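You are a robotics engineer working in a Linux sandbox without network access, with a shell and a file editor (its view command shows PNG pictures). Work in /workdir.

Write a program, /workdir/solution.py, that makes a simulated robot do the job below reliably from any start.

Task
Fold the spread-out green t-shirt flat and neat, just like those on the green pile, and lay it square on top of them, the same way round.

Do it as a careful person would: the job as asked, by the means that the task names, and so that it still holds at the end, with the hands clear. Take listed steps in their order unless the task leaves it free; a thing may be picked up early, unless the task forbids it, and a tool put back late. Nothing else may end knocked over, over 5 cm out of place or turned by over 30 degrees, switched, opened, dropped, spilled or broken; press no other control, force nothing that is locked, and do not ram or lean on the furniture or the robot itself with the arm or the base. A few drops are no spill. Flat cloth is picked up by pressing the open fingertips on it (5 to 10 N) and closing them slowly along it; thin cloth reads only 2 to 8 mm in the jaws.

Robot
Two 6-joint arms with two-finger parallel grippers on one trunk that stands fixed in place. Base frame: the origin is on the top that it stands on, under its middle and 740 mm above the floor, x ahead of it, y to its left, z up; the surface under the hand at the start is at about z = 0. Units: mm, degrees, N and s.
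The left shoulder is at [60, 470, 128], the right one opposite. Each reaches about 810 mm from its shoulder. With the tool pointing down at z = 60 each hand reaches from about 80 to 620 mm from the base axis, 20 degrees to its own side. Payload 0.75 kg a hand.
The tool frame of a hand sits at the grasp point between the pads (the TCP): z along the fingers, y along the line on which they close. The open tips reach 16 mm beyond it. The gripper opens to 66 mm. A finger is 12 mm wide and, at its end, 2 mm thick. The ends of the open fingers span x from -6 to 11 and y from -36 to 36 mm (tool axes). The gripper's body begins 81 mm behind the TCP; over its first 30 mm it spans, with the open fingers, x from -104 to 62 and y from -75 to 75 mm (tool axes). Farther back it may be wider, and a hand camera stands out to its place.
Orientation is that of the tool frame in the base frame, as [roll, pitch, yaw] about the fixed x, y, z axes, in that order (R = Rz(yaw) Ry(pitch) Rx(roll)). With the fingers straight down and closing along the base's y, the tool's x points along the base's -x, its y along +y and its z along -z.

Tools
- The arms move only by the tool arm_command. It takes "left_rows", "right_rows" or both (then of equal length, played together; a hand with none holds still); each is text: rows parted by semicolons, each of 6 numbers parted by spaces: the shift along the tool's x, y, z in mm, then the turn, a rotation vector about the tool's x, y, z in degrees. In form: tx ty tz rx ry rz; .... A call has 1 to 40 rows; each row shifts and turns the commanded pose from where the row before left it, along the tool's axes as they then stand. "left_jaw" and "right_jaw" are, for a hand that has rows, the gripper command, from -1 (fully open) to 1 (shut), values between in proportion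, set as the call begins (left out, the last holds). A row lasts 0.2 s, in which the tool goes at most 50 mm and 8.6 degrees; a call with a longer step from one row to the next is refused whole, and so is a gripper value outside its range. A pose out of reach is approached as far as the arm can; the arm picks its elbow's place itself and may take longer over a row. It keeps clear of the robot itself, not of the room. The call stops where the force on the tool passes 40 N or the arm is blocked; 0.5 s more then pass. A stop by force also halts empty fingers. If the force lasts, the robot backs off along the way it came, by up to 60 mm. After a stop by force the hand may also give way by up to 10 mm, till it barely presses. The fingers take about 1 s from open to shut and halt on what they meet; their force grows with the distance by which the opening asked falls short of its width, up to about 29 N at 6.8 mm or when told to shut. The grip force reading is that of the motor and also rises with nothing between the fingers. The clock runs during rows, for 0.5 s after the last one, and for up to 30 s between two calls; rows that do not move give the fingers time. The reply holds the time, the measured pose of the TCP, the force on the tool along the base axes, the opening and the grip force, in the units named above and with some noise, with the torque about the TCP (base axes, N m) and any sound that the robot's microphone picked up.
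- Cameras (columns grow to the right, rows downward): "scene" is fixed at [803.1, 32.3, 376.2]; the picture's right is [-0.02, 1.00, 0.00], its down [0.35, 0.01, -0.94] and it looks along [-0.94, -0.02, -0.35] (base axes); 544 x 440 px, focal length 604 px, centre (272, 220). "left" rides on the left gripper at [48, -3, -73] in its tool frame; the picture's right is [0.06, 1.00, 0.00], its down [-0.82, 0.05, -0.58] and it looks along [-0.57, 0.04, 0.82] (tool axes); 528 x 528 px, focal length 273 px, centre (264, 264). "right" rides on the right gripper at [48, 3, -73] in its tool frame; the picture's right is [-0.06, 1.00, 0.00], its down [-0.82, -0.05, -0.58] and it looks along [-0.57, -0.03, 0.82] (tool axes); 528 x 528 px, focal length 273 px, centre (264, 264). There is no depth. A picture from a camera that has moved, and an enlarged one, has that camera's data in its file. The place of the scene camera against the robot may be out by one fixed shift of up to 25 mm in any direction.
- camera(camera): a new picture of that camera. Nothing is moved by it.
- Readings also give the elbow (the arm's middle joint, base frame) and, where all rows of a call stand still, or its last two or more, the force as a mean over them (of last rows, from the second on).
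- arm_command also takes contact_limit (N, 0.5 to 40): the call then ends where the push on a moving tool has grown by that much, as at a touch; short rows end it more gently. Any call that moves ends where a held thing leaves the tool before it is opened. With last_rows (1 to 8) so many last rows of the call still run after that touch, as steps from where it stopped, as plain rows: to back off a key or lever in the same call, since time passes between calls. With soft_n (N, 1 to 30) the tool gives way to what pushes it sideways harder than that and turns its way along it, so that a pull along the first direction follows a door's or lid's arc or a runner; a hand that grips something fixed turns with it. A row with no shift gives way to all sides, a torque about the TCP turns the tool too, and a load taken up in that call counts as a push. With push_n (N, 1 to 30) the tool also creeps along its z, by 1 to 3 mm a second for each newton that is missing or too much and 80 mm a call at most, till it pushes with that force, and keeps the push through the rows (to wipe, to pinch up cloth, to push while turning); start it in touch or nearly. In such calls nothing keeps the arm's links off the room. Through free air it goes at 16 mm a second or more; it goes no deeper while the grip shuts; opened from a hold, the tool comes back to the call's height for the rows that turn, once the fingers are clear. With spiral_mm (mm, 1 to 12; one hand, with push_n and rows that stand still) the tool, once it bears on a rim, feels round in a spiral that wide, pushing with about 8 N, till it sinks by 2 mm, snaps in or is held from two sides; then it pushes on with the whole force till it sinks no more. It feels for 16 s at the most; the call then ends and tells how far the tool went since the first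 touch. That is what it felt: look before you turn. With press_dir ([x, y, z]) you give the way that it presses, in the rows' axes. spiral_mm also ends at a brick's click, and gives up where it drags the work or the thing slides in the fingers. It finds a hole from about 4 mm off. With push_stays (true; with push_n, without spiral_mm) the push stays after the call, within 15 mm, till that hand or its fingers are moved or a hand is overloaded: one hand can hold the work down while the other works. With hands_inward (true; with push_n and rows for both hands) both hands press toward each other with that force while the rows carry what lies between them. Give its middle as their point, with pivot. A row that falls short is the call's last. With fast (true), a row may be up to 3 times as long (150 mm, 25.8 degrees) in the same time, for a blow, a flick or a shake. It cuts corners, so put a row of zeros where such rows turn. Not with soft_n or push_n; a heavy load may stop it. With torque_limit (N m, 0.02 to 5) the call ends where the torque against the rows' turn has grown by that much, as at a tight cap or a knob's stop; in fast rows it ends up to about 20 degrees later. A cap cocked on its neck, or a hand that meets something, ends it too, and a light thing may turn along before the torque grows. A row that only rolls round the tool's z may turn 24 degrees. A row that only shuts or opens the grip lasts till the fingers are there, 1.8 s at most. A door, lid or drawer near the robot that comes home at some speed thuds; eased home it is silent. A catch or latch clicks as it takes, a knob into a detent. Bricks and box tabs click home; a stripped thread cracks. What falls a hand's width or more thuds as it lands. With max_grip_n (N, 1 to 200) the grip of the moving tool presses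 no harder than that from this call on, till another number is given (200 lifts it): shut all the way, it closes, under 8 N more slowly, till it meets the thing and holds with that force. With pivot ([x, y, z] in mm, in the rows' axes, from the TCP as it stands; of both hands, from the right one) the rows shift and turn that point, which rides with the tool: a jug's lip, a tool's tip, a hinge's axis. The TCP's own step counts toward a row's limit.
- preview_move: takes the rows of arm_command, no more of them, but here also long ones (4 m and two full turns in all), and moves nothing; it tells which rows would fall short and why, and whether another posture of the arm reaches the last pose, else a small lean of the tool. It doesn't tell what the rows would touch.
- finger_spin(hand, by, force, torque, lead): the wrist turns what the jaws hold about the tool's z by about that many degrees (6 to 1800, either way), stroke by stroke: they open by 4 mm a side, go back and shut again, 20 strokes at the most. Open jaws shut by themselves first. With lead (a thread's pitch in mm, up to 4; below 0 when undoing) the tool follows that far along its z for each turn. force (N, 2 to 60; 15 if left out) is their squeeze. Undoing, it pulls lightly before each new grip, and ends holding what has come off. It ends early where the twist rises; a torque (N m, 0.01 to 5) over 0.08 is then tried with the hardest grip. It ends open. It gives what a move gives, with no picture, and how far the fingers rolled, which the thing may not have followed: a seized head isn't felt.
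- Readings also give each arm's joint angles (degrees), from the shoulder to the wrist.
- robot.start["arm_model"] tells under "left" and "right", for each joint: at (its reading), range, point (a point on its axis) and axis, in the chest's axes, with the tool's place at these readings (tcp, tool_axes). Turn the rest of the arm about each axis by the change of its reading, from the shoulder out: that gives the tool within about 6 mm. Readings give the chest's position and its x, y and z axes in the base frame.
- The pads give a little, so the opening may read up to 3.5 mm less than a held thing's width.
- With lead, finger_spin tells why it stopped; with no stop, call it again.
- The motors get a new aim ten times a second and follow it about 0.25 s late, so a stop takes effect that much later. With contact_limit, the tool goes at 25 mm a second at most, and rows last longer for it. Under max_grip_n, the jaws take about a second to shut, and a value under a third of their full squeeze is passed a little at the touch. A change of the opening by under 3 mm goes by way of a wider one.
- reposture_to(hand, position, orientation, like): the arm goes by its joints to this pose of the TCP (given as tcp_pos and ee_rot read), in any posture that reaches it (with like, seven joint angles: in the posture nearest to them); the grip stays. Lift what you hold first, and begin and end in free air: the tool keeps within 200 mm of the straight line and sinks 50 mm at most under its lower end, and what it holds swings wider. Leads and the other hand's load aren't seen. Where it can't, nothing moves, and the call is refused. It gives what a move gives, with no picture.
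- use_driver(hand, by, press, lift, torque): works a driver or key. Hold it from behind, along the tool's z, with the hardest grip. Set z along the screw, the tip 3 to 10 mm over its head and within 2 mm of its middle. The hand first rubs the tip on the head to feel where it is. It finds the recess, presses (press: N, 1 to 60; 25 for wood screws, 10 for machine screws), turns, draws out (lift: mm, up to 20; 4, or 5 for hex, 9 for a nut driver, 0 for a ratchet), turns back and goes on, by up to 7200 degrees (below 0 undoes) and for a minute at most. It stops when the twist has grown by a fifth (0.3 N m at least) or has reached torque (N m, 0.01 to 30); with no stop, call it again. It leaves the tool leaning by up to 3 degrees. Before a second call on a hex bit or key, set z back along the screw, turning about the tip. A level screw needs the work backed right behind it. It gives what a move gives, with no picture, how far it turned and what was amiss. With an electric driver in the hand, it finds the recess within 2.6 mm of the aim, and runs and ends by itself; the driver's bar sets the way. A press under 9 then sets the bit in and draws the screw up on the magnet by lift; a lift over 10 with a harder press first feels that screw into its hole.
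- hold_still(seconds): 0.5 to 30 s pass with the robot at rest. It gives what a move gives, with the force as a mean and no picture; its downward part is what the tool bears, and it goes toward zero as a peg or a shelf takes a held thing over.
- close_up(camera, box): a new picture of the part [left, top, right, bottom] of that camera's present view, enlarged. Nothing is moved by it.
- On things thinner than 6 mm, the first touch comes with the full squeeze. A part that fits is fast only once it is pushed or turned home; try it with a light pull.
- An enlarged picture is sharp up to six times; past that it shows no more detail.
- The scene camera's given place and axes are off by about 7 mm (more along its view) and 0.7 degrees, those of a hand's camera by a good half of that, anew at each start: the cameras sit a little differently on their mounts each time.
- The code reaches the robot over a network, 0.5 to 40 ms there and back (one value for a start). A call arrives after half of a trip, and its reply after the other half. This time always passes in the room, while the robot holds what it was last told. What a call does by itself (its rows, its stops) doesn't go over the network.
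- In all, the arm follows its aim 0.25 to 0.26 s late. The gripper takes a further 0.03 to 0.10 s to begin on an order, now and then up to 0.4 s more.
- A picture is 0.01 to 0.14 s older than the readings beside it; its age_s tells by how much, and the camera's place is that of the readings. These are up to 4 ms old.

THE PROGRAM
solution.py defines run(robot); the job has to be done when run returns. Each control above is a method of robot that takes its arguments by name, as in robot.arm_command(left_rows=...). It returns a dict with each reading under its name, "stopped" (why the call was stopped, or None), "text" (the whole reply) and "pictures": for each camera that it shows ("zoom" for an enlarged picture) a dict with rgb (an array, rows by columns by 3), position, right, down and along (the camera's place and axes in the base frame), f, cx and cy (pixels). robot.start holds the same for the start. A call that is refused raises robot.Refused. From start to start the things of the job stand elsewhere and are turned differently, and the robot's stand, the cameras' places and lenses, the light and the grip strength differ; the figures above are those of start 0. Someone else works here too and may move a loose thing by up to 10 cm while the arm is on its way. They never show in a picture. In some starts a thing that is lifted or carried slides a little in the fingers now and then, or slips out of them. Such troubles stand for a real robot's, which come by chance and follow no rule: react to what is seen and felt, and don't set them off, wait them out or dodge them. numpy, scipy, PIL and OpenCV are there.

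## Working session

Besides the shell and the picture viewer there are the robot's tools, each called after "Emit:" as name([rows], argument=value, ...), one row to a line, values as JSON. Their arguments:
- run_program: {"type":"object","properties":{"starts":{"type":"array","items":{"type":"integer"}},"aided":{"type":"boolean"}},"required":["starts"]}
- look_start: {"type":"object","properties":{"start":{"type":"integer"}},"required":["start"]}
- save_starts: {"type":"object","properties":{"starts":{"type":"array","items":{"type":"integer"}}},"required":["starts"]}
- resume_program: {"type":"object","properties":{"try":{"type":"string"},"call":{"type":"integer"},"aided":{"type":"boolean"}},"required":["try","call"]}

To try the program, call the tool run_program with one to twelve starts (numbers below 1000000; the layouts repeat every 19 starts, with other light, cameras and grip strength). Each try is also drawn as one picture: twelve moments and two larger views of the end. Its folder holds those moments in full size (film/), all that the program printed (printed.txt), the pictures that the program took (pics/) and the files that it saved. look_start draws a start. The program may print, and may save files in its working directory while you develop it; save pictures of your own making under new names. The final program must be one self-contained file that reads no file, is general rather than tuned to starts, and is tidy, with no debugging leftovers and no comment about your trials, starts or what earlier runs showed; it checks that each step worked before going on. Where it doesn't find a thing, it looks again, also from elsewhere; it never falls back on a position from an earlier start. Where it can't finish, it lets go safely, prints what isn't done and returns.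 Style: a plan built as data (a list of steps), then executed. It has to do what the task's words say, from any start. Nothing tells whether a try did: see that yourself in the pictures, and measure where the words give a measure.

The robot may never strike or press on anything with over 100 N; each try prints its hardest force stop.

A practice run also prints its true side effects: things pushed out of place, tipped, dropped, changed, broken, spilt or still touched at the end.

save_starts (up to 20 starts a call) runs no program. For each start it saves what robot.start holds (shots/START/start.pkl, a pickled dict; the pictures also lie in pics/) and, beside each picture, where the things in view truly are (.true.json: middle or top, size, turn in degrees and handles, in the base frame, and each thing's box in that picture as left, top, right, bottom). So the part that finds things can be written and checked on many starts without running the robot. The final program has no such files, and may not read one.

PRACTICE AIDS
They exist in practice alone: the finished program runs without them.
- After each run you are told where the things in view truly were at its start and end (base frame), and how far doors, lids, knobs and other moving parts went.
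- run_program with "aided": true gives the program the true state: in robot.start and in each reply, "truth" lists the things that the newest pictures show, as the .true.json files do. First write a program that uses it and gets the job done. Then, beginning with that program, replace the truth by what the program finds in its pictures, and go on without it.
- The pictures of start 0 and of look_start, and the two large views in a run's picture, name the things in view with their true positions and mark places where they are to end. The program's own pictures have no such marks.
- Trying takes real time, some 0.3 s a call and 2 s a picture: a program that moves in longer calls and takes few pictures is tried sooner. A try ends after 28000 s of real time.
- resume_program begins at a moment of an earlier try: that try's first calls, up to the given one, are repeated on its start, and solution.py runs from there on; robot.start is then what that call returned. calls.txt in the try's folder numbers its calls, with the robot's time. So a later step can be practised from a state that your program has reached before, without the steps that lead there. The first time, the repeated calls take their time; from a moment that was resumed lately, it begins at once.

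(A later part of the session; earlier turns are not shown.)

```bash
cd /workdir; cmp solution.py dev/final_v5.py && echo same; python3 dev/final_measure2.py 068; cp pics/t.png pics/m068.png; python3 dev/final_replay.py 068 | cut -c1-200; python3 dev/final_ends.py 068 367 369 370 371 372 373 && cp pics/t.png pics/e068a.png
```

```text
same
start | pile box | beyond it: rear collar left right | growth in width | width at rear, middle, shoulders
    367 | 215 178 | [ 8  3 -1 -2] | -3 | [171 173 174] pile 178
    368 | 219 178 | [ 3 -4 -1  0] | -1 | [171 174 177] pile 178
    369 | 220 179 | [12 -9 -3 20] | 17 | [175 189 196] pile 179
    370 | 221 181 | [19  7 -1 12] | 11 | [183 188 192] pile 181
    371 | 218 186 | [18 -1  0 11] | 11 | [165 181 195] pile 186
    372 | 213 178 | [ 20 -11   0   7] | 7 | [169 179 184] pile 178
    373 | 220 180 | [ 5  3 17 -2] | 15 | [175 187 195] pile 180
    374 | 224 182 | [ 5 -8 16  1] | 17 | [173 188 200] pile 182
mean [ 11.2  -2.5   3.4   5.9   9.2 172.8 182.4 189.1 180.2] sd [6.5 6.1 7.6 7.5 7.2 4.9 6.1 9.  2.6]
367 top 61.0 99.0 n 1746 821 pile print [24. -4.] shift [-15.   8.] turn 1.2 origin [3. 1.] size 214 178 -> 209 170
368 top 61.0 96.0 n 1908 1380 pile print [25. -3.] shift [2. 9.] turn -0.1 origin [3. 3.] size 214 177 -> 205 170
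369 top 61.0 105.0 n 2039 616 pile print [27. -3.] shift [-3.  1.] turn -1.8 origin [11. -2.] size 213 177 -> 199 174
370 top 62.0 96.0 n 1910 1056 pile print [28. -5.] shift [-13. -10.] turn -2.7 origin [ 6. -7.] size 215 181 -> 228 187
371 top 61.0 93.0 n 1784 1174 pile print [22. -0.] shift [-7.  0.] turn 3.5 origin [ 7. -2.] size 214 177 -> 221 170
372 top 62.0 99.0 n 1882 1167 pile print [24. -1.] shift [ 2. -1.] turn 1.4 origin [13. -2.] size 211 174 -> 204 171
373 top 61.0 99.0 n 2078 1054 pile print [28. -1.] shift [-7.  3.] turn -4.0 origin [2. 7.] size 214 180 -> 204 187
374 top 62.0 90.0 n 1689 827 pile print [25. -2.] shift [ 2. -1.] turn -3.4 origin [7. 5.] size 214 182 -> 213 197
(900, 1800, 3)
```

View /workdir/pics/m068.png

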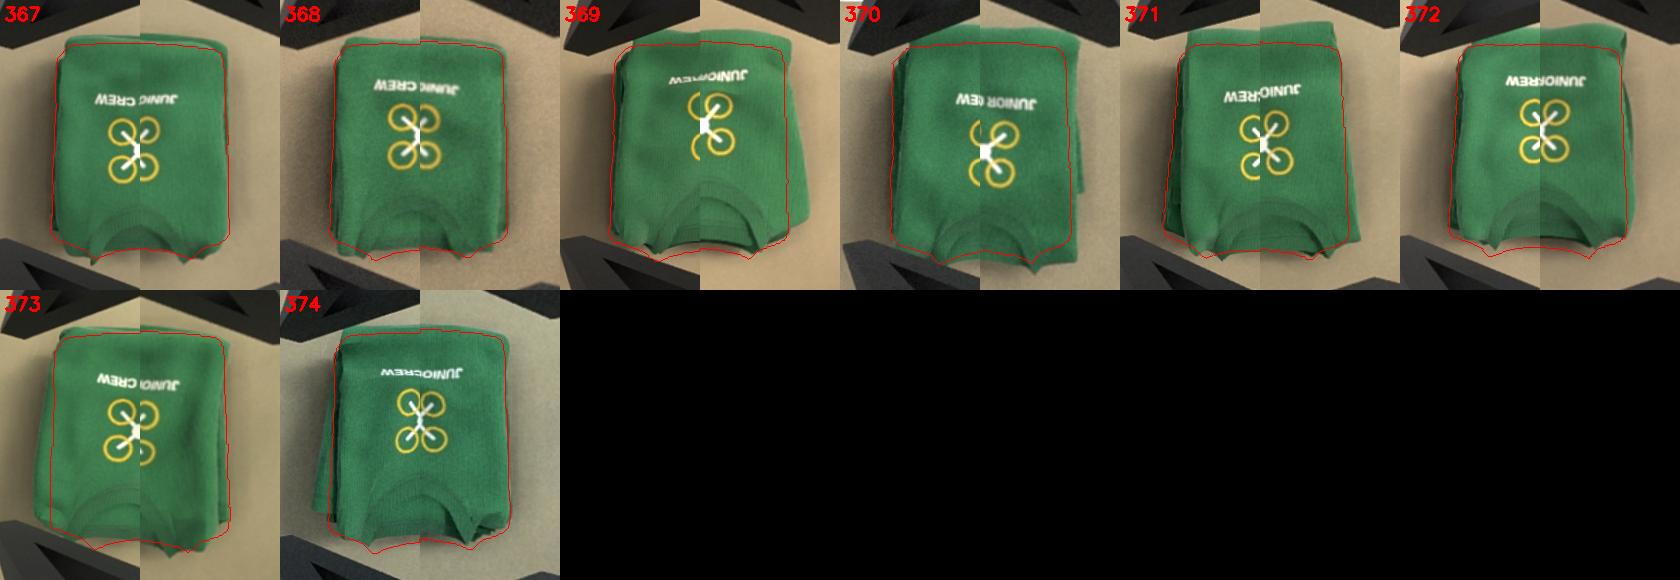

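View /workdir/pics/e068a.png

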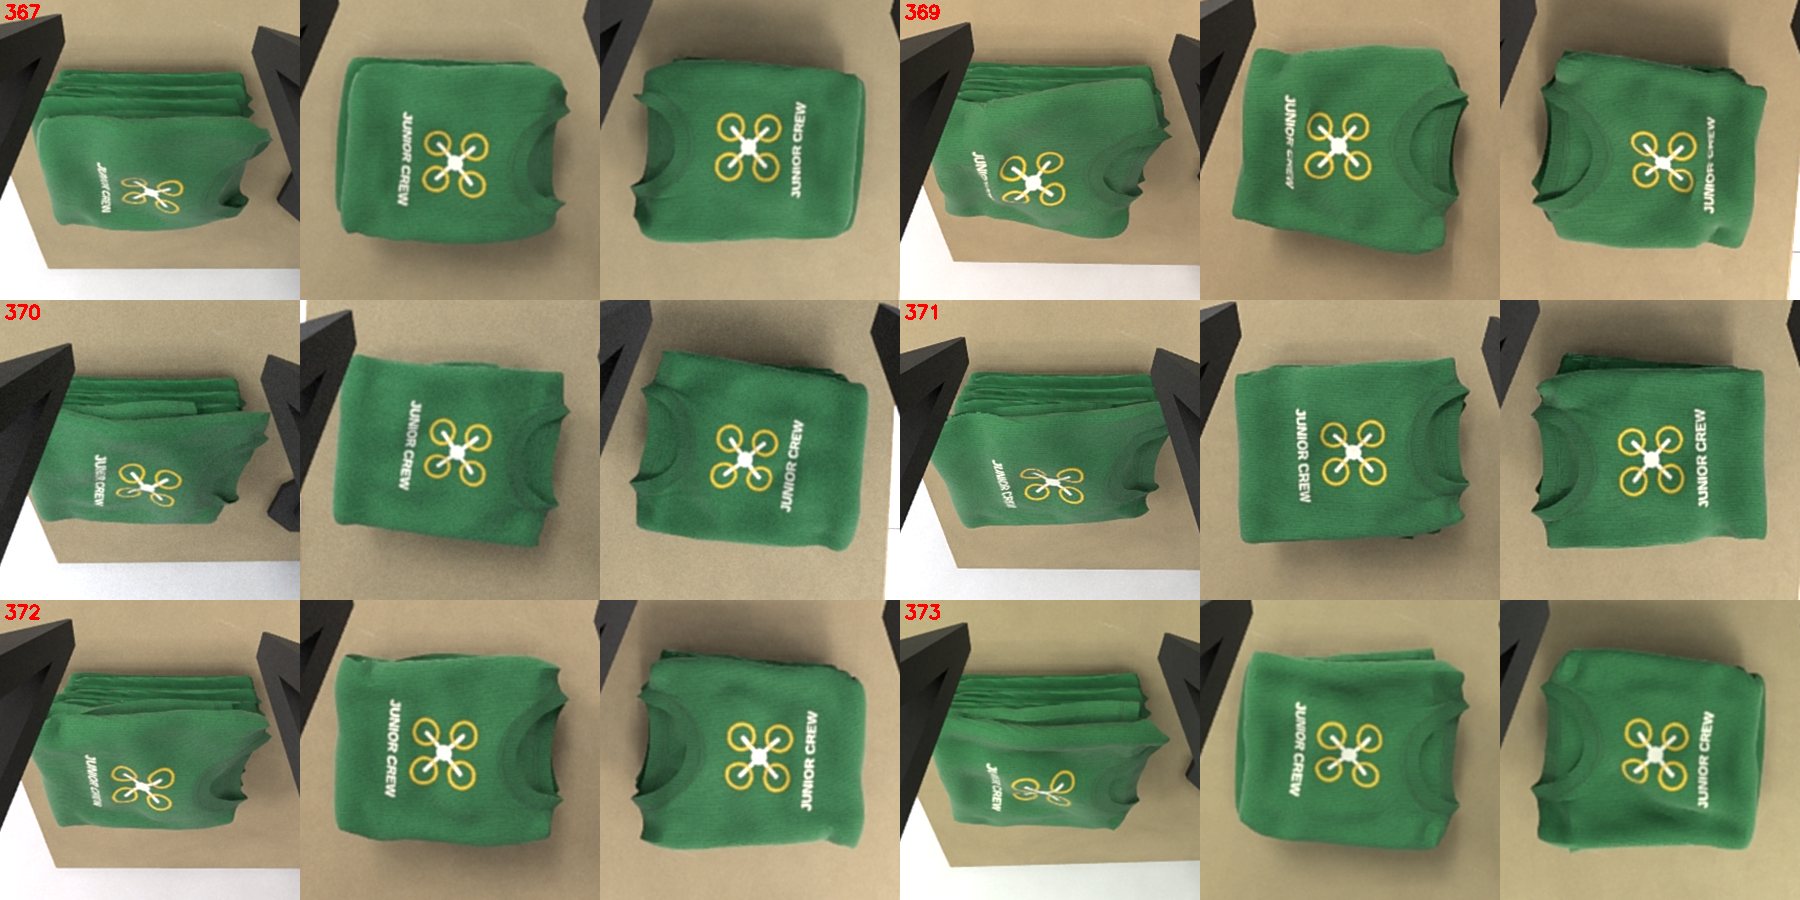

